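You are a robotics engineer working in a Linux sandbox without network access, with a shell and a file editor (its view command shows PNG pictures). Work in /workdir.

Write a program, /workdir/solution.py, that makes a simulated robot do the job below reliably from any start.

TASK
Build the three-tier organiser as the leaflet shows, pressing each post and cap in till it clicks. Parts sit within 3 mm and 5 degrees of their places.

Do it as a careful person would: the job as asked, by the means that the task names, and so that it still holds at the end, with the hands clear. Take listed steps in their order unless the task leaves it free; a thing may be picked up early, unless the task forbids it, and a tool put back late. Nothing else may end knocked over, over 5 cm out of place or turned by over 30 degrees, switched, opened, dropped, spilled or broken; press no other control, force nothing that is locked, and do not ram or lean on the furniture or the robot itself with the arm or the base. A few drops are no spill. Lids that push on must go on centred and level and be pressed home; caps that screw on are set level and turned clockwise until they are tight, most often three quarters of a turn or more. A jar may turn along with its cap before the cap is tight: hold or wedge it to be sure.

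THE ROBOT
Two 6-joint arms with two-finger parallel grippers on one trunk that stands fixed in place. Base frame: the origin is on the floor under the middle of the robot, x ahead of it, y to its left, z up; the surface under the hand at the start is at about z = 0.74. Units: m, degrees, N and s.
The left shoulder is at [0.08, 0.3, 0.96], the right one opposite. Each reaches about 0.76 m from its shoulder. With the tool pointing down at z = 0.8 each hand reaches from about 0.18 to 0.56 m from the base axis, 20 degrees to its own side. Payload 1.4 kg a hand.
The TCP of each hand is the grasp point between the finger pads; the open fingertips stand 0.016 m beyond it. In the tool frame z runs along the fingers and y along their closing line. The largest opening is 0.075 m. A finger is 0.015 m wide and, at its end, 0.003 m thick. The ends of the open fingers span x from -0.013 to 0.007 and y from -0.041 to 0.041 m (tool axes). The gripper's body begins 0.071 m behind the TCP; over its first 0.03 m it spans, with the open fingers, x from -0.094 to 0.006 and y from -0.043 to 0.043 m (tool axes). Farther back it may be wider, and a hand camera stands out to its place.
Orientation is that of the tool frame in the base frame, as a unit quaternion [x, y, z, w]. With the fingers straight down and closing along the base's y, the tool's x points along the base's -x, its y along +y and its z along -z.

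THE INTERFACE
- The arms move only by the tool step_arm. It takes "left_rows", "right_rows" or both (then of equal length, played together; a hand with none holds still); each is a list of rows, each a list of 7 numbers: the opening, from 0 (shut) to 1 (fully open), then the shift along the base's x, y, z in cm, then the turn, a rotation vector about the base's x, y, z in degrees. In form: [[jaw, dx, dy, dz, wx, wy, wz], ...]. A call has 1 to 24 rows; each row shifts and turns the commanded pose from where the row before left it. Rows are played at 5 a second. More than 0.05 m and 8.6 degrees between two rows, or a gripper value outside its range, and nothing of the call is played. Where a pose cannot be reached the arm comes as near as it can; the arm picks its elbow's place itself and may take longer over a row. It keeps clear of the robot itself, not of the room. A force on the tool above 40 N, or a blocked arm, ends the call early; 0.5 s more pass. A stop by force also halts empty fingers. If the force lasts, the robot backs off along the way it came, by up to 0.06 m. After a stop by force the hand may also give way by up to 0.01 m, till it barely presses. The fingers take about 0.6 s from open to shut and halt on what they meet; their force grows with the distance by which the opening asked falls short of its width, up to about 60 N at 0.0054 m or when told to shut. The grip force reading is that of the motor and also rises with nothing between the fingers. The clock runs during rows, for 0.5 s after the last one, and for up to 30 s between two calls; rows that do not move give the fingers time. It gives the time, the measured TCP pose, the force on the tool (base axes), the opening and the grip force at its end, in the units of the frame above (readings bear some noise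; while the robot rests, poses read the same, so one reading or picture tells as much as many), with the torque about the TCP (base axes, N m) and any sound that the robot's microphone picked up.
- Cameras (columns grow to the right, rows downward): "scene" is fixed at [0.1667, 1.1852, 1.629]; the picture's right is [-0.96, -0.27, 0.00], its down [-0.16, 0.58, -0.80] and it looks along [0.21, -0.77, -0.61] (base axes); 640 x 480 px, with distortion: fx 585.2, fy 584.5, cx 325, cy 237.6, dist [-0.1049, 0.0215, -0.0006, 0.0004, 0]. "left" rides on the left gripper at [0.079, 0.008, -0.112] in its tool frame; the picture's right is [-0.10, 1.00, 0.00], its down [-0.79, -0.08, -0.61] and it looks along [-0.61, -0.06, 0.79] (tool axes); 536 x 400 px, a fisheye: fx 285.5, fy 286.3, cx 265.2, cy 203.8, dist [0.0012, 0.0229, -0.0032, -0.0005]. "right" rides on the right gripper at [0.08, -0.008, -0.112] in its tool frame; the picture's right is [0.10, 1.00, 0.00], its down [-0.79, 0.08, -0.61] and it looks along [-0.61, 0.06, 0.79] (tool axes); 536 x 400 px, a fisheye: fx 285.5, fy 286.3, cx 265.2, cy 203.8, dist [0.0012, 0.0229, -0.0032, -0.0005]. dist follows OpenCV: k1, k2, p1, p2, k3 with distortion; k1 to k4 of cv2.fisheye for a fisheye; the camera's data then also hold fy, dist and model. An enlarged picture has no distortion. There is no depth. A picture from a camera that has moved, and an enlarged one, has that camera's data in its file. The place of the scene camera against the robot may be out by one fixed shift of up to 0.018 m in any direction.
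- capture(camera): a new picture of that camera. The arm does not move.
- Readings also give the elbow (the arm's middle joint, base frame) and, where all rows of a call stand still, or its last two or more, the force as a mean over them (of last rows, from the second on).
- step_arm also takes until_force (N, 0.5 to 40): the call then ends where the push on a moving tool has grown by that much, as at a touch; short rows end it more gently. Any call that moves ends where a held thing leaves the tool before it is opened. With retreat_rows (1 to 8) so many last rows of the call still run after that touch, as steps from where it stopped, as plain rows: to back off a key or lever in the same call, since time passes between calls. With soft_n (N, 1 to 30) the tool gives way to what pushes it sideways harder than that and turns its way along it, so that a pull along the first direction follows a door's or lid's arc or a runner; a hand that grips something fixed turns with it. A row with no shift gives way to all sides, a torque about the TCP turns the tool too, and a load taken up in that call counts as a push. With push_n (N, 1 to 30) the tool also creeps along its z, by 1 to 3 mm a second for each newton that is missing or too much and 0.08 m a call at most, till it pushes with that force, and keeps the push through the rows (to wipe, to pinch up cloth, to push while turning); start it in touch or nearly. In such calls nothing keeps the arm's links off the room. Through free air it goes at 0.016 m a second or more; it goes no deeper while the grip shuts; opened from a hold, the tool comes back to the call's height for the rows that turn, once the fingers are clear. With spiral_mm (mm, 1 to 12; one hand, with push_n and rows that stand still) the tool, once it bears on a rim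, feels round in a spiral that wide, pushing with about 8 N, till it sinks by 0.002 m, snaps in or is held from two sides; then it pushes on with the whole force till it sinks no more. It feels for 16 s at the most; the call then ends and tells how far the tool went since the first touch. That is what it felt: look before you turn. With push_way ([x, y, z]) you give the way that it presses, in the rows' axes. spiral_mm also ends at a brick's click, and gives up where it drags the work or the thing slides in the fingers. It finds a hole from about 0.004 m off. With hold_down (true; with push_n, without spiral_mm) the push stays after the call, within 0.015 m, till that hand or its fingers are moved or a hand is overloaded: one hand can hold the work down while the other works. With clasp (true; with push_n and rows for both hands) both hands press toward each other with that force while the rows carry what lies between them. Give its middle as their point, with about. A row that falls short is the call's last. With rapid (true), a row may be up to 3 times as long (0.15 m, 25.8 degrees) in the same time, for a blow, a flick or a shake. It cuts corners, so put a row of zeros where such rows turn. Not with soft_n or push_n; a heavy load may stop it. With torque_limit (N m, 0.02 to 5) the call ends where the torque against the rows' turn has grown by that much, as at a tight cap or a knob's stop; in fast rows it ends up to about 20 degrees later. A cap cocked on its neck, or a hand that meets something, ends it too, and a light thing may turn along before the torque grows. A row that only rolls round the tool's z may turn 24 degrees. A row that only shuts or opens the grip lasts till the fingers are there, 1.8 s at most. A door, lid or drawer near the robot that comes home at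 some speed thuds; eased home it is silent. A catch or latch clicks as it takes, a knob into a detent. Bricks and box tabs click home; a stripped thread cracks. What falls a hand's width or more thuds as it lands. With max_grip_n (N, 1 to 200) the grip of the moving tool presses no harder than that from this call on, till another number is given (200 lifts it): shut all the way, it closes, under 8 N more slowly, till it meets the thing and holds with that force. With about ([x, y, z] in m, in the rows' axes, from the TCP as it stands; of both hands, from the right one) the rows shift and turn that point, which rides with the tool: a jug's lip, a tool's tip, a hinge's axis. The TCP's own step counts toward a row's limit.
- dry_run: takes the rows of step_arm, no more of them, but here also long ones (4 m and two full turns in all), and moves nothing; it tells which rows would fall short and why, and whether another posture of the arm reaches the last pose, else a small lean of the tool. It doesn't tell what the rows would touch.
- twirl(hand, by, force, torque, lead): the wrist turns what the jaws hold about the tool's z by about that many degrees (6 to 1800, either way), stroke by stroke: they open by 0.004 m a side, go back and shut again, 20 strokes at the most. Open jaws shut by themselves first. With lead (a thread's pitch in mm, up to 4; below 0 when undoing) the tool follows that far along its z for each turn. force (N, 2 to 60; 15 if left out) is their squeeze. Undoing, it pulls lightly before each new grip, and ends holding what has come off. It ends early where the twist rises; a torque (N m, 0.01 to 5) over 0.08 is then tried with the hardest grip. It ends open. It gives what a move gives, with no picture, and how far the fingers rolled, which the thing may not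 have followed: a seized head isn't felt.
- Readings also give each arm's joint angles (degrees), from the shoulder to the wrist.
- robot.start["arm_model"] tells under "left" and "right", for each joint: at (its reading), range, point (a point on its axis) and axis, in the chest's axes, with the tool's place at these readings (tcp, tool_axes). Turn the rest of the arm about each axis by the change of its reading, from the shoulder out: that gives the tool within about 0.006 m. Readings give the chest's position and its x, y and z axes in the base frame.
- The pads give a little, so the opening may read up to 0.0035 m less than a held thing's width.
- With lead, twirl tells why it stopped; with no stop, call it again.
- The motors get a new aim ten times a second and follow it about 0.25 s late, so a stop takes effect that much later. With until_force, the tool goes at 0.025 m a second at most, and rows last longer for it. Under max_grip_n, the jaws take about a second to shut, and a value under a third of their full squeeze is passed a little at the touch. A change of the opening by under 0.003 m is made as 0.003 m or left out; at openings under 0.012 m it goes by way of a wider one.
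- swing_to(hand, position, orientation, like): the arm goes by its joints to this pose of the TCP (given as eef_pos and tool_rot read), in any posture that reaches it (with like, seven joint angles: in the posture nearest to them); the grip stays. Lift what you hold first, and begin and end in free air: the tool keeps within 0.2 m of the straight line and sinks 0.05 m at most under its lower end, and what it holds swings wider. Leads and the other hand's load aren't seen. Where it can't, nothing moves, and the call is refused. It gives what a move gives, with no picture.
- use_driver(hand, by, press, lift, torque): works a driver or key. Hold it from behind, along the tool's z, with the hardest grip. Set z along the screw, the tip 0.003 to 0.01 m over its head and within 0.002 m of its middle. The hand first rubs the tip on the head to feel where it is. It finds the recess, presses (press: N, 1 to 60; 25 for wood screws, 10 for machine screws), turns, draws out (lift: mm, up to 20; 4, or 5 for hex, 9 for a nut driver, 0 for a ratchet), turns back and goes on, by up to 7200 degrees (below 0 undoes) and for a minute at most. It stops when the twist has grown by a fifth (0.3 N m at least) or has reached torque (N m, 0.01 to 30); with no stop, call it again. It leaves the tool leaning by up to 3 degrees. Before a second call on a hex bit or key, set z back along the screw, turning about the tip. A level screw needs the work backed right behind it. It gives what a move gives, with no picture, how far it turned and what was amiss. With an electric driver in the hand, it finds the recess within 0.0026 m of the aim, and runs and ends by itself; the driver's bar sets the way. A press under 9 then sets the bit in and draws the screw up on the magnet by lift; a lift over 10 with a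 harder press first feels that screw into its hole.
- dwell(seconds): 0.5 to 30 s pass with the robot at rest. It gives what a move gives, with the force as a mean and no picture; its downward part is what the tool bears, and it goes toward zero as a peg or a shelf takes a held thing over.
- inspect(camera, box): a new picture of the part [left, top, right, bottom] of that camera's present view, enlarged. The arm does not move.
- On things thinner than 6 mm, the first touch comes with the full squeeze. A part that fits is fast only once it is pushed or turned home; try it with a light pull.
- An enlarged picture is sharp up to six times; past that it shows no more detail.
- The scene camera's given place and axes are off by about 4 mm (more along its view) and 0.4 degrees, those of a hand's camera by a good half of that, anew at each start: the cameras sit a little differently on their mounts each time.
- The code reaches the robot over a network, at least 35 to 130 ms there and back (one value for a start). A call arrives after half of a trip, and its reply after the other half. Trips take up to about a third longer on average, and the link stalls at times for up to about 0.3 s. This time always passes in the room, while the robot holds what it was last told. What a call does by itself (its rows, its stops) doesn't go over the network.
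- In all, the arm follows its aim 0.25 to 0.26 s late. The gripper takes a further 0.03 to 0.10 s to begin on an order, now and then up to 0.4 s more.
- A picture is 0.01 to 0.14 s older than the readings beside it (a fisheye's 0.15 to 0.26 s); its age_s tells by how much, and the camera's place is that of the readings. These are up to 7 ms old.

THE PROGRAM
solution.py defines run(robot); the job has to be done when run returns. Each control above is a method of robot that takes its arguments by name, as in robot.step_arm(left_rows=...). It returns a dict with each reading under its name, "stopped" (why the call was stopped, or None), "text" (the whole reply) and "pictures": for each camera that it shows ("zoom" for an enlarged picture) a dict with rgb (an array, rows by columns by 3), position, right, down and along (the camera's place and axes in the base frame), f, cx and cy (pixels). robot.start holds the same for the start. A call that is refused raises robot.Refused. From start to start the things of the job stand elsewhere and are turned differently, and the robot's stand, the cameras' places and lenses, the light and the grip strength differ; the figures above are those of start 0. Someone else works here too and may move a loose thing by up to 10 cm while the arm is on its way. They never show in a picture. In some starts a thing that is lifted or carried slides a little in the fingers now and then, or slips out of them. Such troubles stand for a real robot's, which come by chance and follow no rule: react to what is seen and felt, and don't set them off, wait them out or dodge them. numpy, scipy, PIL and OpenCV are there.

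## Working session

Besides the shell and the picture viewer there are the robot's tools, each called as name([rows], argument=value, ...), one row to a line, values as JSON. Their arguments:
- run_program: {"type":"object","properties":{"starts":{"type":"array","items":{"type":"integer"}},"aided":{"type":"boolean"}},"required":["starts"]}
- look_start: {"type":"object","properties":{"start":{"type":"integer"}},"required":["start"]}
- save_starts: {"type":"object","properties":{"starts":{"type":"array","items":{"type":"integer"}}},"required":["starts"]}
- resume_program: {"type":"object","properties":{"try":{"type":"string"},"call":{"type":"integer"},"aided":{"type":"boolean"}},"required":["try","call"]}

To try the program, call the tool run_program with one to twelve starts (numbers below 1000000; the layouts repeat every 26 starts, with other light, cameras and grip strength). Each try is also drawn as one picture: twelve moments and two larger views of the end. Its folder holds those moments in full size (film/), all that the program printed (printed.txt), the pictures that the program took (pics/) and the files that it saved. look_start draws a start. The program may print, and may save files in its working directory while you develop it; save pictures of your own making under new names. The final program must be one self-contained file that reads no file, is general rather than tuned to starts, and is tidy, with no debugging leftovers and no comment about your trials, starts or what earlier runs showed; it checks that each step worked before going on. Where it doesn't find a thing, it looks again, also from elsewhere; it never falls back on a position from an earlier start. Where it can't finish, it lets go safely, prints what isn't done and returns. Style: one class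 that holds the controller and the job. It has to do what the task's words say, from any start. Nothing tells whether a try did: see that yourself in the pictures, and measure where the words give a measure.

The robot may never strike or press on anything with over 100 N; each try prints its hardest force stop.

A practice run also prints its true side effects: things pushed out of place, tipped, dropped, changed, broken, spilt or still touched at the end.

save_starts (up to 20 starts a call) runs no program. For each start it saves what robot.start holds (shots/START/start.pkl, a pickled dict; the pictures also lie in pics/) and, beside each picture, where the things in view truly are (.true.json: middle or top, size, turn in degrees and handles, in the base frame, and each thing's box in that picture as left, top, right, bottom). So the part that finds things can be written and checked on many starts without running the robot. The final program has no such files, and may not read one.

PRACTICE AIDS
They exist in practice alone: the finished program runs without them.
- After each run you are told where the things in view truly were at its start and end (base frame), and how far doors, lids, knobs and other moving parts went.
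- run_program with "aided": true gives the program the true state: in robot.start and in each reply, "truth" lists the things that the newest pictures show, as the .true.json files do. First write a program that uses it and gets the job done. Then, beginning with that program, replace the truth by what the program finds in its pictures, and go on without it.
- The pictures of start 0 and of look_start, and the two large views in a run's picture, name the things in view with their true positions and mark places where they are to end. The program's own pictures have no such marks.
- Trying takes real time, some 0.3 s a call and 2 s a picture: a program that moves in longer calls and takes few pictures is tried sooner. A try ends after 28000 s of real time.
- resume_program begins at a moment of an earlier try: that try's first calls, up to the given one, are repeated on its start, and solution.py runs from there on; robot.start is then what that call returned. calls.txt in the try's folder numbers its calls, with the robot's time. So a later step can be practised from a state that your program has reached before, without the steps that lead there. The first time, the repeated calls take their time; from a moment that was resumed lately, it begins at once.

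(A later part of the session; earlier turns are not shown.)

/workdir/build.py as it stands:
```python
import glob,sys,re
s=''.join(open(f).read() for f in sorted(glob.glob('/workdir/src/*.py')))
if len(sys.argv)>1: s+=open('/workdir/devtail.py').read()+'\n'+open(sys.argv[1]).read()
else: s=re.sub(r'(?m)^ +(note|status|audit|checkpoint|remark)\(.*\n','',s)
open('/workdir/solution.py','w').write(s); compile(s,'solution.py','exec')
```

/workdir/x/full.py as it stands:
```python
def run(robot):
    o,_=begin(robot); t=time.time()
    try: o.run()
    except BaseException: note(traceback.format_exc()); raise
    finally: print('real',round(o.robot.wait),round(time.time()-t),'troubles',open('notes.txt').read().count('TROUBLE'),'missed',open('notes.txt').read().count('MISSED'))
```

run_program(starts=[3016,3019,3020,3022,3023,3024,3025,3027,3028,3029,3030,3032], aided=false)

```text
start 3016: the program ran to its end; ended at 881 s after 607 calls; force stops 0; side effects: none; picture: runs/035_start3016/film.png
truly, at the start (base frame, m): small cream tray middle [0.497, 0.05, 0.759], turned 158.0 degrees; small green tray middle [0.535, 0.417, 0.755], turned 152.0 degrees; small blue tray middle [0.47, -0.404, 0.755], turned 102.0 degrees; long post middle [0.35, 0.343, 0.8], turned -95.0 degrees; long post middle [0.345, 0.296, 0.8], turned -95.0 degrees; long post middle [0.341, 0.248, 0.8], turned -95.0 degrees; long post middle [0.336, 0.2, 0.8], turned -95.0 degrees; short post middle [0.305, 0.056, 0.75], turned -153.0 degrees; short post middle [0.271, -0.247, 0.75], turned -72.0 degrees; short post middle [0.589, -0.145, 0.75], turned 130.0 degrees; short post middle [0.601, -0.213, 0.75], turned -145.0 degrees; post cap middle [0.257, 0.312, 0.753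], turned 23.0 degrees; post cap middle [0.358, 0.52, 0.753], turned 9.0 degrees; post cap middle [0.441, -0.09, 0.753], turned 114.0 degrees; post cap middle [0.253, -0.353, 0.753], turned 129.0 degrees; post holder middle [0.33, -0.27, 0.75], turned -90.0 degrees
truly, at the end (base frame, m): small cream tray middle [0.336, 0.015, 0.759], turned 75.0 degrees; small green tray middle [0.336, 0.015, 0.873], turned 75.0 degrees; small blue tray middle [0.337, 0.015, 0.958], turned -105.0 degrees; long post middle [0.412, 0.086, 0.817], turned 52.0 degrees; long post middle [0.26, -0.055, 0.817], turned -137.0 degrees; long post middle [0.366, -0.084, 0.817], turned 44.0 degrees; long post middle [0.306, 0.114, 0.817], turned -119.0 degrees; short post middle [0.306, 0.115, 0.915], turned 21.0 degrees; short post middle [0.412, 0.086, 0.915], turned -142.0 degrees; short post middle [0.366, -0.084, 0.915], turned -54.0 degrees; short post middle [0.26, -0.055, 0.915], turned -68.0 degrees; post cap middle [0.413, 0.086, 0.975], turned -18.0 degrees; post cap middle [0.307, 0.115, 0.975], turned -60.0 degrees; post cap middle [0.26, -0.055, 0.975], turned 135.0 degrees; post cap middle [0.366, -0.084, 0.975], turned 78.0 degrees; post holder middle [0.347, 0.319, 0.75], turned -95.0 degrees
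The organiser is built; all posts and caps clicked.

start 3019: the program ran to its end; ended at 1069 s after 709 calls; force stops 0; side effects: none; picture: runs/035_start3019/film.png
truly, at the start (base frame, m): small cream tray middle [0.653, -0.05, 0.759], turned 116.0 degrees; small green tray middle [0.62, 0.377, 0.755], turned 113.0 degrees; small blue tray middle [0.667, -0.438, 0.755], turned 10.0 degrees; long post middle [0.454, 0.266, 0.8], turned -86.0 degrees; long post middle [0.457, 0.218, 0.8], turned -86.0 degrees; long post middle [0.46, 0.17, 0.8], turned -86.0 degrees; long post middle [0.463, 0.122, 0.8], turned -86.0 degrees; short post middle [0.348, 0.07, 0.75], turned 7.0 degrees; short post middle [0.472, -0.024, 0.75], turned -132.0 degrees; short post middle [0.385, -0.112, 0.75], turned -38.0 degrees; short post middle [0.575, -0.29, 0.75], turned 91.0 degrees; post cap middle [0.438, 0.499, 0.753], turned 19.0 degrees; post cap middle [0.383, 0.245, 0.753], turned 93.0 degrees; post cap middle [0.511, -0.088, 0.753], turned 105.0 degrees; post cap middle [0.568, -0.213, 0.753], turned 119.0 degrees; post holder middle [0.43, -0.32, 0.75], turned -90.0 degrees
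truly, at the end (base frame, m): small cream tray middle [0.419, -0.027, 0.759], turned 92.0 degrees; small green tray middle [0.419, -0.027, 0.873], turned 92.0 degrees; small blue tray middle [0.418, -0.027, 0.958], turned 92.0 degrees; long post middle [0.362, 0.059, 0.817], turned 50.0 degrees; long post middle [0.472, 0.062, 0.817], turned 59.0 degrees; long post middle [0.367, -0.117, 0.817], turned -111.0 degrees; long post middle [0.477, -0.114, 0.817], turned -76.0 degrees; short post middle [0.366, -0.117, 0.915], turned 92.0 degrees; short post middle [0.471, 0.062, 0.915], turned 65.0 degrees; short post middle [0.361, 0.059, 0.915], turned -97.0 degrees; short post middle [0.476, -0.114, 0.915], turned 128.0 degrees; post cap middle [0.361, 0.059, 0.975], turned -44.0 degrees; post cap middle [0.471, 0.062, 0.975], turned 68.0 degrees; post cap middle [0.476, -0.114, 0.975], turned -16.0 degrees; post cap middle [0.366, -0.117, 0.975], turned 138.0 degrees; post holder middle [0.43, -0.32, 0.75], turned -90.0 degrees
The organiser is built; all posts and caps clicked.

start 3020: the program ran to its end; ended at 928 s after 609 calls; force stops 0; side effects: none; picture: runs/035_start3020/film.png
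truly, at the start (base frame, m): small cream tray middle [0.468, -0.133, 0.759], turned -86.0 degrees; small green tray middle [0.602, 0.223, 0.755], turned 78.0 degrees; small blue tray middle [0.58, -0.354, 0.755], turned -19.0 degrees; long post middle [0.38, 0.241, 0.8], turned -83.0 degrees; long post middle [0.386, 0.193, 0.8], turned -83.0 degrees; long post middle [0.392, 0.146, 0.8], turned -83.0 degrees; long post middle [0.398, 0.098, 0.8], turned -83.0 degrees; short post middle [0.323, -0.582, 0.75], turned 69.0 degrees; short post middle [0.457, -0.61, 0.75], turned 54.0 degrees; short post middle [0.635, -0.146, 0.75], turned -165.0 degrees; short post middle [0.434, -0.347, 0.75], turned 82.0 degrees; post cap middle [0.471, 0.321, 0.753], turned 98.0 degrees; post cap middle [0.589, -0.023, 0.753], turned 58.0 degrees; post cap middle [0.312, -0.356, 0.753], turned -105.0 degrees; post cap middle [0.31, -0.509, 0.753], turned -47.0 degrees; post holder middle [0.383, 0.217, 0.75], turned -83.0 degrees
truly, at the end (base frame, m): small cream tray middle [0.397, -0.046, 0.759], turned -90.0 degrees; small green tray middle [0.397, -0.047, 0.873], turned 90.0 degrees; small blue tray middle [0.397, -0.048, 0.958], turned 90.0 degrees; long post middle [0.341, 0.041, 0.817], turned 79.0 degrees; long post middle [0.451, 0.042, 0.817], turned -82.0 degrees; long post middle [0.342, -0.135, 0.817], turned 53.0 degrees; long post middle [0.452, -0.134, 0.817], turned 42.0 degrees; short post middle [0.451, 0.041, 0.915], turned 171.0 degrees; short post middle [0.342, -0.135, 0.915], turned 136.0 degrees; short post middle [0.341, 0.041, 0.915], turned 80.0 degrees; short post middle [0.452, -0.135, 0.915], turned 138.0 degrees; post cap middle [0.341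, 0.04, 0.975], turned 53.0 degrees; post cap middle [0.451, 0.041, 0.975], turned 59.0 degrees; post cap middle [0.452, -0.135, 0.975], turned -15.0 degrees; post cap middle [0.342, -0.136, 0.975], turned 15.0 degrees; post holder middle [0.38, -0.42, 0.75], turned -90.0 degrees
The organiser is built; all posts and caps clicked.

start 3022: the program ran to its end; ended at 1413 s after 1031 calls; force stops 0; side effects: none; picture: runs/035_start3022/film.png
truly, at the start (base frame, m): small cream tray middle [0.681, 0.01, 0.759], turned 161.0 degrees; small green tray middle [0.572, 0.272, 0.755], turned 88.0 degrees; small blue tray middle [0.585, -0.43, 0.755], turned -94.0 degrees; long post middle [0.353, 0.253, 0.8], turned -85.0 degrees; long post middle [0.357, 0.205, 0.8], turned -85.0 degrees; long post middle [0.361, 0.157, 0.8], turned -85.0 degrees; long post middle [0.365, 0.109, 0.8], turned -85.0 degrees; short post middle [0.42, -0.152, 0.75], turned -5.0 degrees; short post middle [0.372, -0.539, 0.75], turned 89.0 degrees; short post middle [0.541, -0.159, 0.75], turned -11.0 degrees; short post middle [0.49, 0.003, 0.75], turned 127.0 degrees; post cap middle [0.479, 0.413, 0.753], turned 3.0 degrees; post cap middle [0.451, 0.274, 0.753], turned -143.0 degrees; post cap middle [0.501, -0.286, 0.753], turned 58.0 degrees; post cap middle [0.398, 0.009, 0.753], turned 139.0 degrees; post holder middle [0.355, 0.229, 0.75], turned -85.0 degrees
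truly, at the end (base frame, m): small cream tray middle [0.446, -0.004, 0.759], turned -123.0 degrees; small green tray middle [0.447, -0.005, 0.873], turned 57.0 degrees; small blue tray middle [0.446, -0.005, 0.958], turned 57.0 degrees; long post middle [0.449, 0.099, 0.817], turned 79.0 degrees; long post middle [0.352, -0.048, 0.817], turned 52.0 degrees; long post middle [0.541, 0.039, 0.817], turned -64.0 degrees; long post middle [0.444, -0.108, 0.817], turned 33.0 degrees; short post middle [0.449, 0.099, 0.915], turned -124.0 degrees; short post middle [0.541, 0.039, 0.915], turned -96.0 degrees; short post middle [0.445, -0.109, 0.915], turned -88.0 degrees; short post middle [0.352, -0.048, 0.915], turned 162.0 degrees; post cap middle [0.449, 0.099, 0.975], turned -39.0 degrees; post cap middle [0.541, 0.039, 0.975], turned -166.0 degrees; post cap middle [0.352, -0.048, 0.975], turned 89.0 degrees; post cap middle [0.444, -0.109, 0.975], turned 123.0 degrees; post holder middle [0.38, -0.32, 0.75], turned -90.0 degrees
The organiser is built; all posts and caps clicked.

start 3023: the program ran to its end; ended at 917 s after 627 calls; force stops 0; side effects: none; picture: runs/035_start3023/film.png
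truly, at the start (base frame, m): small cream tray middle [0.515, -0.121, 0.759], turned -128.0 degrees; small green tray middle [0.534, 0.221, 0.755], turned 101.0 degrees; small blue tray middle [0.627, -0.371, 0.755], turned -66.0 degrees; long post middle [0.38, 0.204, 0.8], turned -90.0 degrees; long post middle [0.38, 0.156, 0.8], turned -90.0 degrees; long post middle [0.38, 0.108, 0.8], turned -90.0 degrees; long post middle [0.38, 0.06, 0.8], turned -90.0 degrees; short post middle [0.357, -0.636, 0.75], turned 52.0 degrees; short post middle [0.34, -0.097, 0.75], turned -146.0 degrees; short post middle [0.315, -0.323, 0.75], turned 79.0 degrees; short post middle [0.485, -0.577, 0.75], turned -29.0 degrees; post cap middle [0.326, 0.216, 0.753], turned -47.0 degrees; post cap middle [0.436, 0.4, 0.753], turned -56.0 degrees; post cap middle [0.307, -0.429, 0.753], turned 36.0 degrees; post cap middle [0.308, -0.521, 0.753], turned -78.0 degrees; post holder middle [0.38, -0.42, 0.75], turned -90.0 degrees
truly, at the end (base frame, m): small cream tray middle [0.421, -0.058, 0.759], turned -134.0 degrees; small green tray middle [0.42, -0.058, 0.873], turned 46.0 degrees; small blue tray middle [0.42, -0.059, 0.958], turned 46.0 degrees; long post middle [0.443, 0.044, 0.817], turned -98.0 degrees; long post middle [0.522, -0.033, 0.817], turned 56.0 degrees; long post middle [0.399, -0.159, 0.817], turned 37.0 degrees; long post middle [0.32, -0.082, 0.817], turned 83.0 degrees; short post middle [0.521, -0.033, 0.915], turned -80.0 degrees; short post middle [0.442, 0.043, 0.915], turned 28.0 degrees; short post middle [0.398, -0.16, 0.915], turned -80.0 degrees; short post middle [0.319, -0.083, 0.915], turned -62.0 degrees; post cap middle [0.521, -0.034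, 0.975], turned -54.0 degrees; post cap middle [0.442, 0.043, 0.975], turned -100.0 degrees; post cap middle [0.398, -0.16, 0.975], turned 101.0 degrees; post cap middle [0.319, -0.083, 0.975], turned 3.0 degrees; post holder middle [0.38, -0.42, 0.75], turned -90.0 degrees
The organiser is built; all posts and caps clicked.

start 3024: the program ran to its end; ended at 1042 s after 668 calls; force stops 0; side effects: none; picture: runs/035_start3024/film.png
truly, at the start (base frame, m): small cream tray middle [0.532, -0.05, 0.759], turned -69.0 degrees; small green tray middle [0.489, 0.3, 0.755], turned -84.0 degrees; small blue tray middle [0.529, -0.485, 0.755], turned 39.0 degrees; long post middle [0.29, 0.24, 0.8], turned -93.0 degrees; long post middle [0.287, 0.192, 0.8], turned -93.0 degrees; long post middle [0.285, 0.144, 0.8], turned -93.0 degrees; long post middle [0.282, 0.096, 0.8], turned -93.0 degrees; short post middle [0.366, -0.028, 0.75], turned -4.0 degrees; short post middle [0.262, -0.321, 0.75], turned -101.0 degrees; short post middle [0.346, -0.16, 0.75], turned -119.0 degrees; short post middle [0.257, -0.406, 0.75], turned 98.0 degrees; post cap middle [0.364, 0.267, 0.753], turned 18.0 degrees; post cap middle [0.294, 0.039, 0.753], turned -20.0 degrees; post cap middle [0.375, -0.554, 0.753], turned 85.0 degrees; post cap middle [0.281, -0.596, 0.753], turned 154.0 degrees; post holder middle [0.289, 0.216, 0.75], turned -93.0 degrees
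truly, at the end (base frame, m): small cream tray middle [0.363, -0.003, 0.759], turned -166.0 degrees; small green tray middle [0.364, -0.003, 0.873], turned 14.0 degrees; small blue tray middle [0.364, -0.002, 0.958], turned 14.0 degrees; long post middle [0.436, 0.071, 0.817], turned -79.0 degrees; long post middle [0.291, -0.077, 0.817], turned -106.0 degrees; long post middle [0.462, -0.035, 0.817], turned 82.0 degrees; long post middle [0.265, 0.03, 0.817], turned -80.0 degrees; short post middle [0.291, -0.077, 0.915], turned -22.0 degrees; short post middle [0.265, 0.03, 0.915], turned 41.0 degrees; short post middle [0.462, -0.035, 0.915], turned -121.0 degrees; short post middle [0.436, 0.072, 0.915], turned 166.0 degrees; post cap middle [0.266, 0.03, 0.975], turned -22.0 degrees; post cap middle [0.463, -0.035, 0.975], turned 18.0 degrees; post cap middle [0.437, 0.072, 0.975], turned 153.0 degrees; post cap middle [0.292, -0.077, 0.975], turned -112.0 degrees; post holder middle [0.33, -0.37, 0.75], turned -90.0 degrees
The organiser is built; all posts and caps clicked.

start 3025: the program ran to its end; ended at 1020 s after 679 calls; force stops 0; side effects: none; picture: runs/035_start3025/film.png
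truly, at the start (base frame, m): small cream tray middle [0.572, -0.047, 0.759], turned 111.0 degrees; small green tray middle [0.59, 0.2, 0.755], turned -88.0 degrees; small blue tray middle [0.679, -0.309, 0.755], turned 90.0 degrees; long post middle [0.412, 0.218, 0.8], turned -86.0 degrees; long post middle [0.416, 0.17, 0.8], turned -86.0 degrees; long post middle [0.419, 0.122, 0.8], turned -86.0 degrees; long post middle [0.423, 0.074, 0.8], turned -86.0 degrees; short post middle [0.381, -0.021, 0.75], turned 63.0 degrees; short post middle [0.396, -0.575, 0.75], turned -32.0 degrees; short post middle [0.571, -0.281, 0.75], turned 78.0 degrees; short post middle [0.545, -0.44, 0.75], turned 172.0 degrees; post cap middle [0.6, 0.361, 0.753], turned -67.0 degrees; post cap middle [0.491, 0.206, 0.753], turned 100.0 degrees; post cap middle [0.56, -0.201, 0.753], turned 3.0 degrees; post cap middle [0.36, -0.317, 0.753], turned 24.0 degrees; post holder middle [0.43, -0.32, 0.75], turned -90.0 degrees
truly, at the end (base frame, m): small cream tray middle [0.432, -0.056, 0.759], turned 90.0 degrees; small green tray middle [0.432, -0.057, 0.873], turned -90.0 degrees; small blue tray middle [0.433, -0.057, 0.958], turned 90.0 degrees; long post middle [0.377, 0.032, 0.817], turned 66.0 degrees; long post middle [0.487, 0.031, 0.817], turned -86.0 degrees; long post middle [0.376, -0.144, 0.817], turned -85.0 degrees; short post middle [0.378, 0.032, 0.915], turned -162.0 degrees; short post middle [0.377, -0.144, 0.915], turned 126.0 degrees; short post middle [0.487, -0.145, 0.915], turned 123.0 degrees; short post middle [0.488, 0.031, 0.915], turned -127.0 degrees; post cap middle [0.378, 0.032, 0.975], turned -112.0 degrees; post cap middle [0.488, 0.031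, 0.975], turned 80.0 degrees; post cap middle [0.487, -0.145, 0.975], turned -9.0 degrees; post cap middle [0.377, -0.144, 0.975], turned 50.0 degrees; post holder middle [0.43, -0.32, 0.75], turned -90.0 degrees; post holder middle [0.41, 0.193, 0.75], turned -86.0 degrees
The organiser is built; all posts and caps clicked.

start 3027: the program ran to its end; ended at 1022 s after 704 calls; force stops 0; side effects: none; picture: runs/035_start3027/film.png
truly, at the start (base frame, m): small cream tray middle [0.569, -0.094, 0.759], turned -120.0 degrees; small green tray middle [0.517, 0.22, 0.755], turned 120.0 degrees; small blue tray middle [0.529, -0.32, 0.755], turned -177.0 degrees; long post middle [0.321, 0.221, 0.8], turned -94.0 degrees; long post middle [0.318, 0.173, 0.8], turned -94.0 degrees; long post middle [0.315, 0.125, 0.8], turned -94.0 degrees; long post middle [0.312, 0.078, 0.8], turned -94.0 degrees; short post middle [0.294, -0.125, 0.75], turned -39.0 degrees; short post middle [0.365, -0.037, 0.75], turned -11.0 degrees; short post middle [0.327, 0.01, 0.75], turned 12.0 degrees; short post middle [0.437, -0.58, 0.75], turned -166.0 degrees; post cap middle [0.246, 0.274, 0.753], turned -88.0 degrees; post cap middle [0.312, 0.453, 0.753], turned 50.0 degrees; post cap middle [0.457, -0.493, 0.753], turned -108.0 degrees; post cap middle [0.316, -0.556, 0.753], turned 21.0 degrees; post holder middle [0.33, -0.37, 0.75], turned -90.0 degrees
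truly, at the end (base frame, m): small cream tray middle [0.373, -0.029, 0.759], turned -134.0 degrees; small green tray middle [0.373, -0.029, 0.873], turned 46.0 degrees; small blue tray middle [0.374, -0.029, 0.958], turned -134.0 degrees; long post middle [0.394, 0.073, 0.817], turned 76.0 degrees; long post middle [0.272, -0.054, 0.817], turned -119.0 degrees; long post middle [0.474, -0.004, 0.817], turned 70.0 degrees; long post middle [0.352, -0.13, 0.817], turned -84.0 degrees; short post middle [0.352, -0.13, 0.915], turned -26.0 degrees; short post middle [0.394, 0.073, 0.915], turned -49.0 degrees; short post middle [0.474, -0.003, 0.915], turned -134.0 degrees; short post middle [0.273, -0.054, 0.915], turned 69.0 degrees; post cap middle [0.474, -0.003, 0.975], turned -124.0 degrees; post cap middle [0.395, 0.073, 0.975], turned -14.0 degrees; post cap middle [0.353, -0.13, 0.975], turned -51.0 degrees; post cap middle [0.273, -0.054, 0.975], turned 113.0 degrees; post holder middle [0.33, -0.37, 0.75], turned -90.0 degrees
The organiser is built; all posts and caps clicked.

start 3028: the program ran to its end; ended at 983 s after 637 calls; force stops 0; side effects: none; picture: runs/035_start3028/film.png
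truly, at the start (base frame, m): small cream tray middle [0.653, -0.121, 0.759], turned -163.0 degrees; small green tray middle [0.539, 0.187, 0.755], turned -140.0 degrees; small blue tray middle [0.57, -0.347, 0.755], turned -79.0 degrees; long post middle [0.36, 0.293, 0.8], turned -91.0 degrees; long post middle [0.359, 0.245, 0.8], turned -91.0 degrees; long post middle [0.359, 0.197, 0.8], turned -91.0 degrees; long post middle [0.358, 0.149, 0.8], turned -91.0 degrees; short post middle [0.277, -0.503, 0.75], turned 74.0 degrees; short post middle [0.477, -0.544, 0.75], turned -166.0 degrees; short post middle [0.384, -0.133, 0.75], turned -37.0 degrees; short post middle [0.378, -0.561, 0.75], turned -149.0 degrees; post cap middle [0.348, 0.036, 0.753], turned -141.0 degrees; post cap middle [0.468, 0.333, 0.753], turned 9.0 degrees; post cap middle [0.435, -0.3, 0.753], turned 120.0 degrees; post cap middle [0.412, -0.215, 0.753], turned -132.0 degrees; post holder middle [0.36, 0.269, 0.75], turned -91.0 degrees
truly, at the end (base frame, m): small cream tray middle [0.374, -0.012, 0.759], turned -90.0 degrees; small green tray middle [0.374, -0.012, 0.873], turned 90.0 degrees; small blue tray middle [0.375, -0.012, 0.958], turned -90.0 degrees; long post middle [0.319, 0.076, 0.817], turned 63.0 degrees; long post middle [0.429, 0.076, 0.817], turned 71.0 degrees; long post middle [0.319, -0.1, 0.817], turned -109.0 degrees; long post middle [0.429, -0.1, 0.817], turned -134.0 degrees; short post middle [0.319, -0.1, 0.915], turned 179.0 degrees; short post middle [0.319, 0.076, 0.915], turned -99.0 degrees; short post middle [0.429, -0.1, 0.915], turned 90.0 degrees; short post middle [0.429, 0.076, 0.915], turned 171.0 degrees; post cap middle [0.319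, 0.076, 0.975], turned -136.0 degrees; post cap middle [0.429, 0.076, 0.975], turned -18.0 degrees; post cap middle [0.32, -0.1, 0.975], turned 147.0 degrees; post cap middle [0.43, -0.1, 0.975], turned -121.0 degrees; post holder middle [0.33, -0.37, 0.75], turned -90.0 degrees
The organiser is built; all posts and caps clicked.

start 3029: the program ran to its end; ended at 934 s after 651 calls; force stops 0; side effects: none; picture: runs/035_start3029/film.png
truly, at the start (base frame, m): small cream tray middle [0.502, -0.032, 0.759], turned -106.0 degrees; small green tray middle [0.535, 0.256, 0.755], turned -144.0 degrees; small blue tray middle [0.565, -0.406, 0.755], turned 155.0 degrees; long post middle [0.338, 0.205, 0.8], turned -89.0 degrees; long post middle [0.339, 0.157, 0.8], turned -89.0 degrees; long post middle [0.34, 0.109, 0.8], turned -89.0 degrees; long post middle [0.341, 0.061, 0.8], turned -89.0 degrees; short post middle [0.339, -0.03, 0.75], turned -34.0 degrees; short post middle [0.528, -0.199, 0.75], turned 49.0 degrees; short post middle [0.336, -0.595, 0.75], turned -10.0 degrees; short post middle [0.343, -0.179, 0.75], turned -16.0 degrees; post cap middle [0.412, 0.495, 0.753], turned 29.0 degrees; post cap middle [0.353, 0.371, 0.753], turned -73.0 degrees; post cap middle [0.669, -0.15, 0.753], turned -91.0 degrees; post cap middle [0.431, -0.634, 0.753], turned 45.0 degrees; post holder middle [0.338, 0.181, 0.75], turned -89.0 degrees
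truly, at the end (base frame, m): small cream tray middle [0.425, -0.018, 0.759], turned -136.0 degrees; small green tray middle [0.424, -0.018, 0.873], turned -136.0 degrees; small blue tray middle [0.424, -0.019, 0.958], turned -136.0 degrees; long post middle [0.449, 0.083, 0.817], turned 85.0 degrees; long post middle [0.4, -0.119, 0.817], turned 56.0 degrees; long post middle [0.526, 0.004, 0.817], turned 118.0 degrees; long post middle [0.323, -0.041, 0.817], turned 83.0 degrees; short post middle [0.449, 0.083, 0.915], turned -91.0 degrees; short post middle [0.4, -0.119, 0.915], turned -81.0 degrees; short post middle [0.323, -0.041, 0.915], turned -63.0 degrees; short post middle [0.526, 0.004, 0.915], turned 81.0 degrees; post cap middle [0.323, -0.041, 0.975], turned -43.0 degrees; post cap middle [0.448, 0.082, 0.975], turned -118.0 degrees; post cap middle [0.525, 0.004, 0.975], turned -72.0 degrees; post cap middle [0.4, -0.119, 0.975], turned 108.0 degrees; post holder middle [0.38, -0.37, 0.75], turned -90.0 degrees
The organiser is built; all posts and caps clicked.

start 3030: the program ran to its end; ended at 1116 s after 721 calls; force stops 0; side effects: none; picture: runs/035_start3030/film.png
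truly, at the start (base frame, m): small cream tray middle [0.651, 0.117, 0.759], turned 7.0 degrees; small green tray middle [0.663, 0.468, 0.755], turned 90.0 degrees; small blue tray middle [0.677, -0.214, 0.755], turned -79.0 degrees; long post middle [0.465, 0.384, 0.8], turned -96.0 degrees; long post middle [0.46, 0.336, 0.8], turned -96.0 degrees; long post middle [0.455, 0.289, 0.8], turned -96.0 degrees; long post middle [0.451, 0.241, 0.8], turned -96.0 degrees; short post middle [0.504, -0.035, 0.75], turned -91.0 degrees; short post middle [0.674, -0.019, 0.75], turned -119.0 degrees; short post middle [0.529, -0.316, 0.75], turned -116.0 degrees; short post middle [0.424, -0.028, 0.75], turned 152.0 degrees; post cap middle [0.361, 0.377, 0.753], turned -77.0 degrees; post cap middle [0.481, 0.152, 0.753], turned -80.0 degrees; post cap middle [0.36, -0.139, 0.753], turned -125.0 degrees; post cap middle [0.497, 0.072, 0.753], turned -115.0 degrees; post holder middle [0.462, 0.36, 0.75], turned -96.0 degrees
truly, at the end (base frame, m): small cream tray middle [0.425, 0.033, 0.759], turned -90.0 degrees; small green tray middle [0.424, 0.033, 0.873], turned 90.0 degrees; small blue tray middle [0.424, 0.034, 0.958], turned -90.0 degrees; long post middle [0.369, 0.121, 0.817], turned 49.0 degrees; long post middle [0.37, -0.055, 0.817], turned -132.0 degrees; long post middle [0.479, 0.122, 0.817], turned 48.0 degrees; long post middle [0.48, -0.054, 0.817], turned -104.0 degrees; short post middle [0.369, 0.121, 0.915], turned 28.0 degrees; short post middle [0.479, 0.122, 0.915], turned -126.0 degrees; short post middle [0.48, -0.054, 0.915], turned -92.0 degrees; short post middle [0.37, -0.055, 0.915], turned -171.0 degrees; post cap middle [0.479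, -0.054, 0.975], turned -105.0 degrees; post cap middle [0.478, 0.122, 0.975], turned -62.0 degrees; post cap middle [0.369, -0.054, 0.975], turned -115.0 degrees; post cap middle [0.368, 0.122, 0.975], turned -61.0 degrees; post holder middle [0.462, 0.36, 0.75], turned -96.0 degrees
The organiser is built; all posts and caps clicked.

start 3032: the program ran to its end; ended at 954 s after 646 calls; force stops 0; side effects: none; picture: runs/035_start3032/film.png
truly, at the start (base frame, m): small cream tray middle [0.499, -0.094, 0.759], turned -88.0 degrees; small green tray middle [0.597, 0.297, 0.755], turned -10.0 degrees; small blue tray middle [0.607, -0.405, 0.755], turned -162.0 degrees; long post middle [0.346, 0.292, 0.8], turned -92.0 degrees; long post middle [0.344, 0.244, 0.8], turned -92.0 degrees; long post middle [0.342, 0.196, 0.8], turned -92.0 degrees; long post middle [0.341, 0.148, 0.8], turned -92.0 degrees; short post middle [0.659, -0.121, 0.75], turned 58.0 degrees; short post middle [0.341, -0.013, 0.75], turned -119.0 degrees; short post middle [0.525, -0.274, 0.75], turned -7.0 degrees; short post middle [0.36, -0.157, 0.75], turned 71.0 degrees; post cap middle [0.552, 0.184, 0.753], turned -135.0 degrees; post cap middle [0.465, 0.09, 0.753], turned 128.0 degrees; post cap middle [0.316, -0.253, 0.753], turned -145.0 degrees; post cap middle [0.499, -0.532, 0.753], turned -17.0 degrees; post holder middle [0.345, 0.268, 0.75], turned -92.0 degrees
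truly, at the end (base frame, m): small cream tray middle [0.372, -0.002, 0.759], turned -90.0 degrees; small green tray middle [0.371, -0.002, 0.873], turned -90.0 degrees; small blue tray middle [0.371, -0.002, 0.958], turned -90.0 degrees; long post middle [0.427, 0.086, 0.817], turned 70.0 degrees; long post middle [0.427, -0.09, 0.817], turned 43.0 degrees; long post middle [0.317, -0.09, 0.817], turned -100.0 degrees; long post middle [0.317, 0.086, 0.817], turned -110.0 degrees; short post middle [0.316, 0.086, 0.915], turned -53.0 degrees; short post middle [0.426, 0.086, 0.915], turned -90.0 degrees; short post middle [0.316, -0.09, 0.915], turned -63.0 degrees; short post middle [0.426, -0.09, 0.915], turned -117.0 degrees; post cap middle [0.426, 0.086, 0.975], turned -143.0 degrees; post cap middle [0.316, 0.085, 0.975], turned 120.0 degrees; post cap middle [0.317, -0.091, 0.975], turned -119.0 degrees; post cap middle [0.427, -0.09, 0.975], turned 42.0 degrees; post holder middle [0.38, -0.37, 0.75], turned -90.0 degrees
The organiser is built; all posts and caps clicked.
```

View /workdir/runs/035_start3025/film.png

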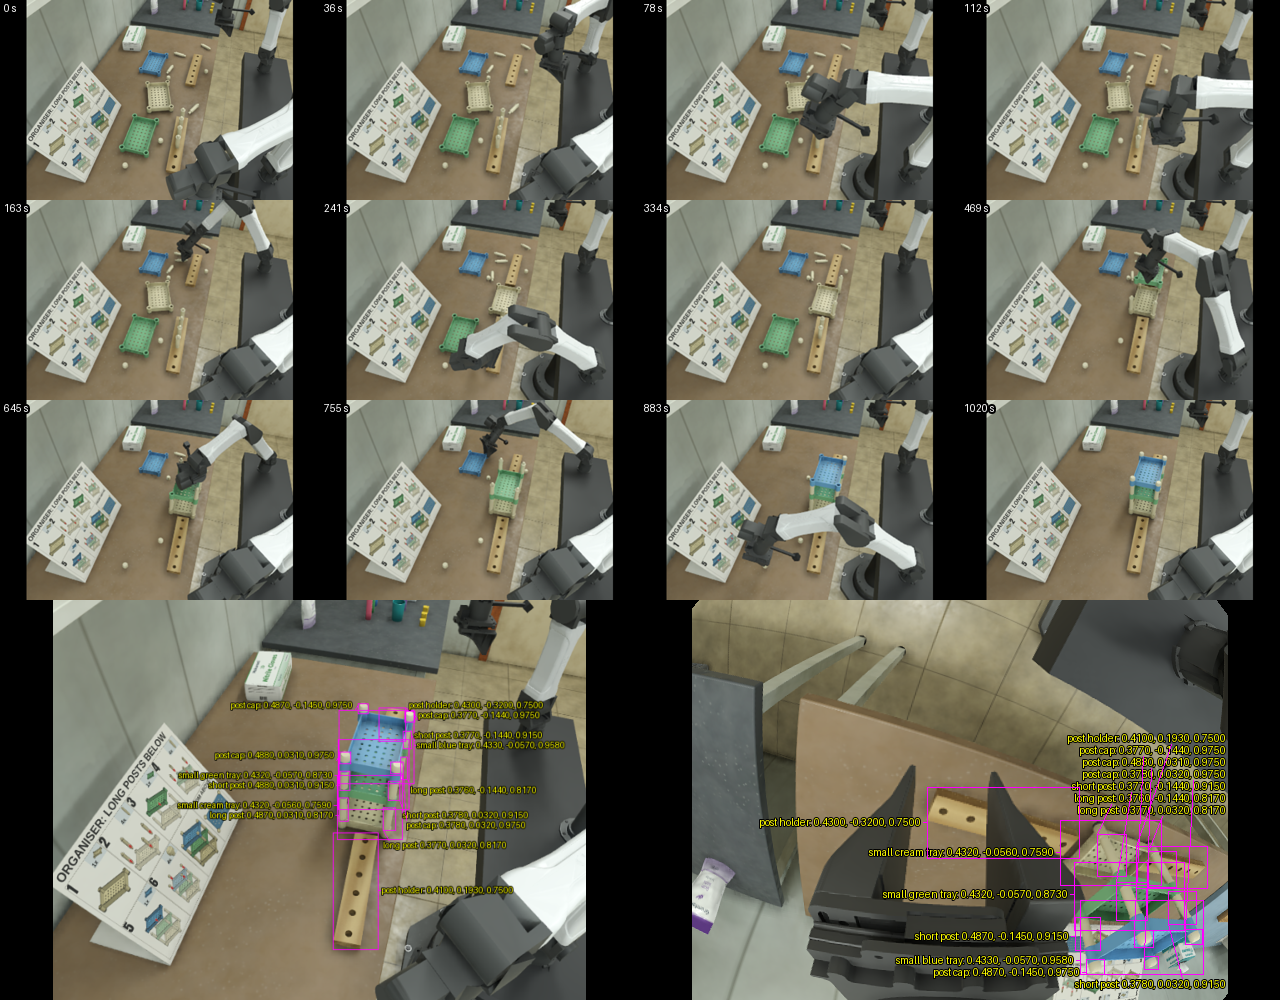

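```bash
cd /workdir; ls runs/035_start3022 runs/035_start3022/film; head -c 1500 runs/035_start3022/calls.txt; echo; for s in 3016 3019 3020 3022 3023 3024 3025 3027 3028 3029 3030 3032; do echo $s snaps $(grep -c snap runs/035_start$s/calls.txt) thud $(grep -c thud runs/035_start$s/calls.txt) left $(grep -c "left the tool" runs/035_start$s/calls.txt) swing $(grep -c swing_to runs/035_start$s/calls.txt); done
```

```text
runs/035_start3022:
calls.txt
film
film.png
pics
printed.txt
solution.py

runs/035_start3022/film:
00_0s.png
01_51s.png
02_88s.png
03_149s.png
04_213s.png
05_357s.png
06_497s.png
07_720s.png
08_842s.png
09_1034s.png
10_1209s.png
11_1413s.png
1 3.6 s step_arm
2 5.2 s step_arm
3 5.2 s inspect
4 7.7 s step_arm
5 7.7 s capture
6 12.7 s step_arm
7 12.7 s capture
8 13.8 s inspect
9 14.1 s inspect
10 14.5 s inspect
11 14.8 s inspect
12 20.2 s step_arm
13 20.3 s capture
14 25.0 s step_arm
15 25.0 s capture
16 26.5 s inspect
17 30.5 s step_arm
18 30.6 s capture
19 32.2 s inspect
20 32.6 s inspect
21 33.0 s inspect
22 38.0 s step_arm
23 38.1 s capture
24 40.6 s inspect
25 44.8 s step_arm
26 44.9 s capture
27 45.8 s inspect
28 47.1 s inspect
29 51.4 s step_arm
30 51.4 s capture
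31 52.9 s inspect
32 53.3 s inspect
33 54.6 s inspect
34 58.0 s step_arm
35 58.1 s capture
36 60.4 s inspect
37 60.9 s inspect
38 61.3 s inspect
39 61.7 s inspect
40 62.1 s inspect
41 62.5 s inspect
42 63.9 s inspect
43 65.3 s inspect
44 66.8 s inspect
45 69.5 s step_arm
46 69.6 s inspect
47 72.8 s step_arm
48 72.8 s capture
49 74.5 s inspect
50 75.9 s inspect
51 81.3 s step_arm
52 81.4 s capture
53 82.6 s inspect
54 83.1 s inspect
55 87.8 s step_arm
56 87.9 s capture
57 88.8 s inspect
58 93.5 s step_arm
59 93.6 s capture
60 98.0 s step_arm
61 98.0 s capture
62 100.1 s inspect
63 100.5 s inspect
64 100.9 s inspect
65 101.3 s inspect
66 106.7 s step_arm
67 106.7 s capture
68 109.8 s inspect
69 109.9 s inspect
70 110.1 s inspect
71 114.8 s step_arm
72 114.8 s capture
73 118.5 s step_arm
74 118.5 s capture
75 121.9 s step_arm
76 122.0 s capture
77 123.8 s inspect
78 124.2 s inspect
79 133.0 s step_arm
80 138.4 s step_arm
81 140.2 s step_arm
82 140.3 s i
3016 snaps 0 thud 0 left 0 swing 16
3019 snaps 0 thud 0 left 0 swing 19
3020 snaps 0 thud 0 left 0 swing 16
3022 snaps 0 thud 0 left 0 swing 22
3023 snaps 0 thud 0 left 0 swing 16
3024 snaps 0 thud 0 left 0 swing 18
3025 snaps 0 thud 0 left 0 swing 18
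3027 snaps 0 thud 0 left 0 swing 19
3028 snaps 0 thud 0 left 0 swing 18
3029 snaps 0 thud 0 left 0 swing 17
3030 snaps 0 thud 0 left 0 swing 21
3032 snaps 0 thud 0 left 0 swing 18
```

View /workdir/runs/035_start3022/film.png

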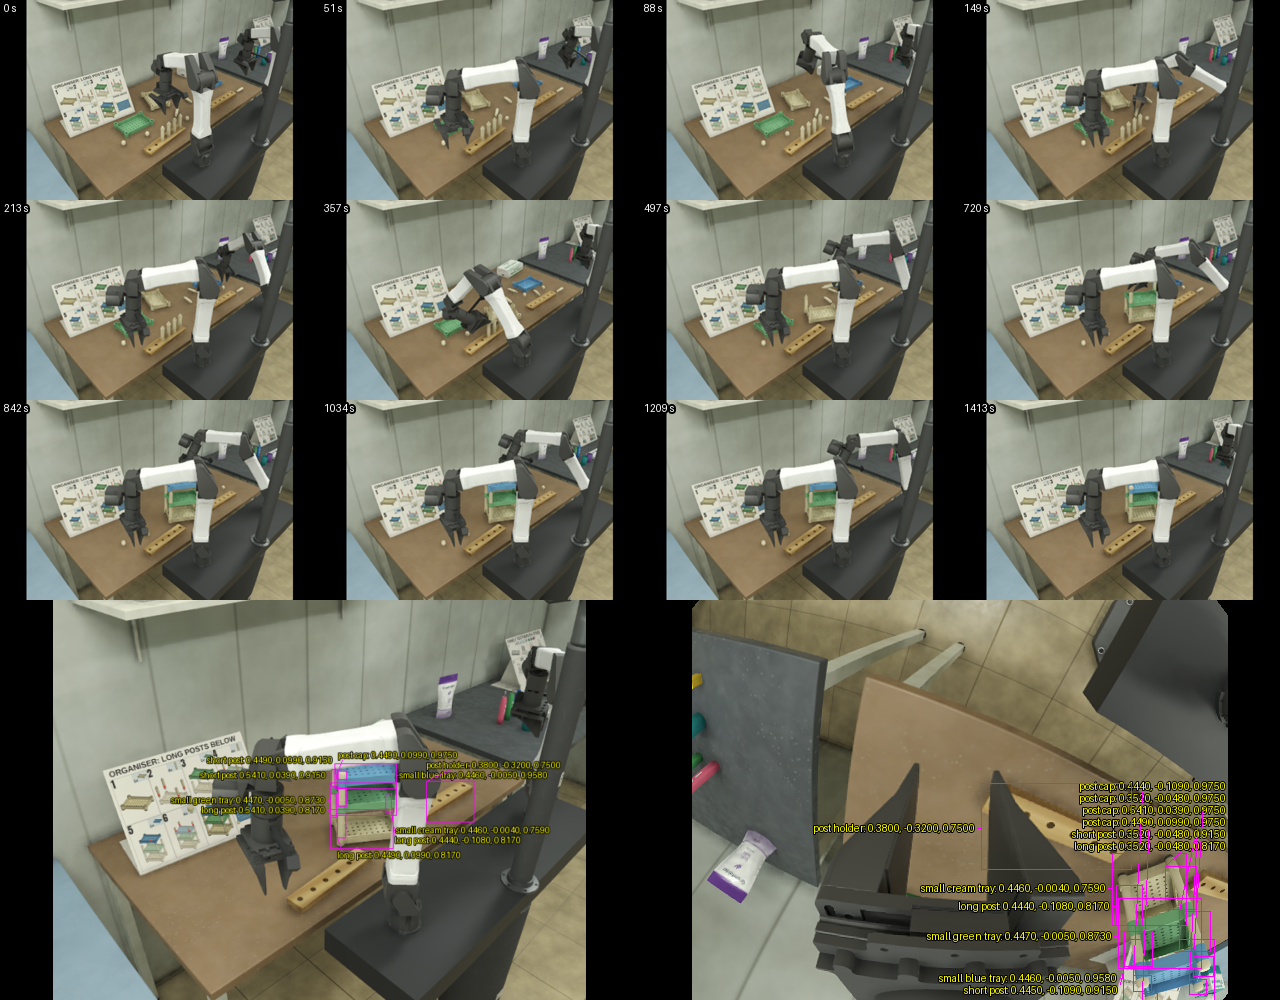

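```bash
cd /workdir && awk '{c[$4]++; if($4=="swing_to"){print $1,$2,"steps",c["step_arm"],"cap",c["capture"],"insp",c["inspect"]; delete c}}' runs/035_start3022/calls.txt; ls runs/035_start3022/pics | wc -l; ls runs/035_start3022/pics | head -20; df -h /workdir | tail -1
```

```text
106 171.3 steps 44 cap 18 insp 43
130 207.8 steps 18 cap  insp 5
153 241.0 steps 17 cap  insp 5
181 276.8 steps 22 cap 2 insp 3
218 344.7 steps 28 cap 3 insp 5
257 401.4 steps 31 cap 2 insp 5
303 461.8 steps 34 cap 4 insp 7
341 520.7 steps 30 cap 2 insp 5
375 567.3 steps 26 cap 3 insp 4
409 616.8 steps 26 cap 2 insp 5
446 667.0 steps 29 cap 2 insp 5
485 719.0 steps 29 cap 3 insp 6
517 763.4 steps 24 cap 2 insp 5
651 935.8 steps 105 cap 8 insp 20
788 1093.4 steps 108 cap 9 insp 19
799 1111.6 steps 9 cap  insp 1
829 1146.9 steps 24 cap 3 insp 2
894 1223.0 steps 48 cap 6 insp 10
924 1262.7 steps 22 cap 2 insp 5
956 1307.4 steps 24 cap 2 insp 5
993 1354.3 steps 27 cap 3 insp 6
1029 1406.6 steps 28 cap 2 insp 5
514
000_left.json
000_left.png
000_right.json
000_right.png
000_scene.json
000_scene.png
004_zoom.json
004_zoom.png
006_right.json
006_right.png
009_right.json
009_right.png
010_zoom.json
010_zoom.png
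011_zoom.json
011_zoom.png
012_zoom.json
012_zoom.png
013_zoom.json
013_zoom.png
/dev/vda        252G   25G   57G  31% /
```

```bash
cd /workdir && sed -n 517,575p runs/035_start3022/calls.txt | awk '{printf "%s:%s ", $1, substr($4,1,4)}'; echo; ls runs/035_start3022/pics/*.png | awk -F/ '{printf "%s ", $4}' | cut -c1500-; cat mont.py
```

```text
517:swin 518:step 519:step 520:step 521:capt 522:step 523:capt 524:step 525:step 526:step 527:step 528:step 529:step 530:insp 531:step 532:step 533:insp 534:capt 535:step 536:step 537:insp 538:step 539:step 540:step 541:step 542:step 543:step 544:step 545:step 546:step 547:step 548:insp 549:step 550:step 551:step 552:step 553:insp 554:capt 555:step 556:step 557:insp 558:step 559:step 560:step 561:step 562:step 563:step 564:step 565:step 566:step 567:insp 568:step 569:step 570:step 571:step 572:insp 573:capt 574:step 575:step 
om.png 281_left.png 299_zoom.png 301_zoom.png 309_zoom.png 312_zoom.png 313_left.png 315_zoom.png 316_left.png 326_zoom.png 327_left.png 330_zoom.png 331_left.png 350_zoom.png 353_zoom.png 362_zoom.png 366_zoom.png 367_right.png 369_zoom.png 370_right.png 389_left.png 392_left.png 400_zoom.png 402_zoom.png 403_left.png 406_zoom.png 413_zoom.png 423_zoom.png 426_zoom.png 435_zoom.png 438_zoom.png 439_right.png 441_zoom.png 442_right.png 460_zoom.png 462_zoom.png 469_zoom.png 472_zoom.png 473_right.png 475_zoom.png 476_right.png 497_zoom.png 499_zoom.png 507_zoom.png 510_zoom.png 511_right.png 514_zoom.png 515_right.png 520_zoom.png 521_right.png 537_zoom.png 539_zoom.png 546_zoom.png 549_zoom.png 550_right.png 553_zoom.png 554_right.png 571_right.png 573_right.png 580_zoom.png 583_zoom.png 584_right.png 587_zoom.png 599_zoom.png 604_zoom.png 605_right.png 608_zoom.png 618_zoom.png 623_zoom.png 624_right.png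 628_zoom.png 639_zoom.png 644_zoom.png 645_right.png 649_zoom.png 656_zoom.png 661_zoom.png 662_right.png 664_zoom.png 676_zoom.png 681_zoom.png 682_right.png 685_zoom.png 690_zoom.png 696_zoom.png 706_right.png 708_right.png 711_right.png 719_zoom.png 722_zoom.png 723_right.png 727_zoom.png 736_zoom.png 741_zoom.png 742_right.png 746_zoom.png 757_zoom.png 762_zoom.png 763_right.png 765_zoom.png 776_zoom.png 781_zoom.png 782_right.png 788_zoom.png 798_zoom.png 803_zoom.png 804_right.png 806_zoom.png 817_zoom.png 822_zoom.png 823_right.png 827_zoom.png 838_zoom.png 848_zoom.png 857_right.png 860_right.png 862_right.png 872_zoom.png 874_zoom.png 887_right.png 891_right.png 894_right.png 902_zoom.png 904_zoom.png 905_right.png 909_zoom.png 915_zoom.png 920_zoom.png 921_right.png 926_zoom.png 931_zoom.png 936_zoom.png 937_right.png 941_zoom.png 947_zoom.png 956_zoom.png 958_zoom.png 965_zoom.png 967_zoom.png 968_right.png 970_zoom.png 971_right.png 988_zoom.png 990_zoom.png 997_zoom.png 
import sys,glob
from PIL import Image
def mont(ims,out,cols=4,size=(480,360)):
    rows=(len(ims)+cols-1)//cols
    W=Image.new('RGB',(size[0]*cols,size[1]*rows))
    for i,f in enumerate(ims):
        im=Image.open(f) if isinstance(f,str) else Image.fromarray(f)
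        im=im.convert('RGB'); s=min(size[0]/im.width,size[1]/im.height)
        W.paste(im.resize((int(im.width*s),int(im.height*s)),Image.LANCZOS),(size[0]*(i%cols),size[1]*(i//cols)))
    W.save(out)
if __name__=='__main__':
    mont(sys.argv[4:],sys.argv[1],int(sys.argv[2]),(int(sys.argv[3]),int(sys.argv[3])*3//4))
```

```bash
cd /workdir && P=runs/035_start3022/pics; python3 mont.py pics/a.png 3 560 $P/583_zoom.png $P/584_right.png $P/587_zoom.png $P/599_zoom.png $P/904_zoom.png $P/905_right.png $P/915_zoom.png $P/936_zoom.png $P/947_zoom.png
```

```text
(no output)
```

View /workdir/pics/a.png

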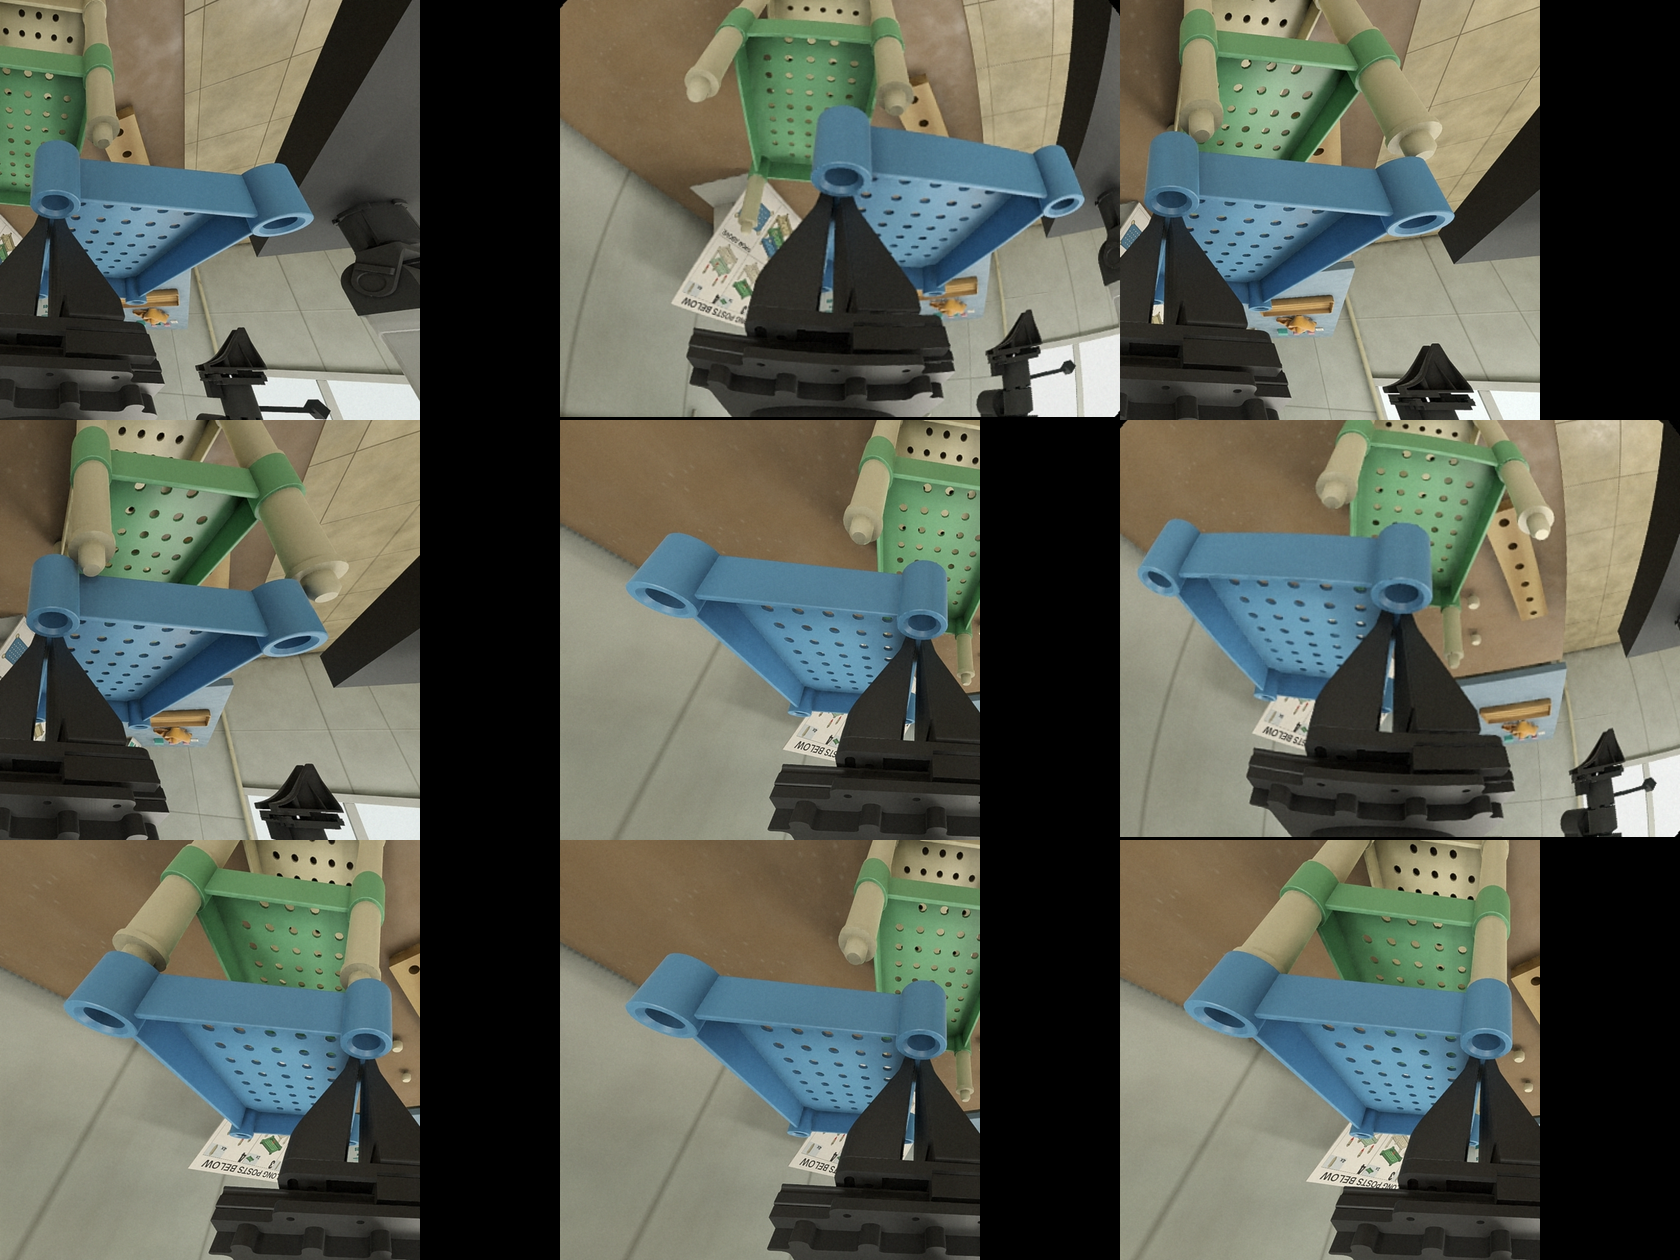

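```bash
cd /workdir && python3 build.py x/full.py
```

```text
(no output)
```

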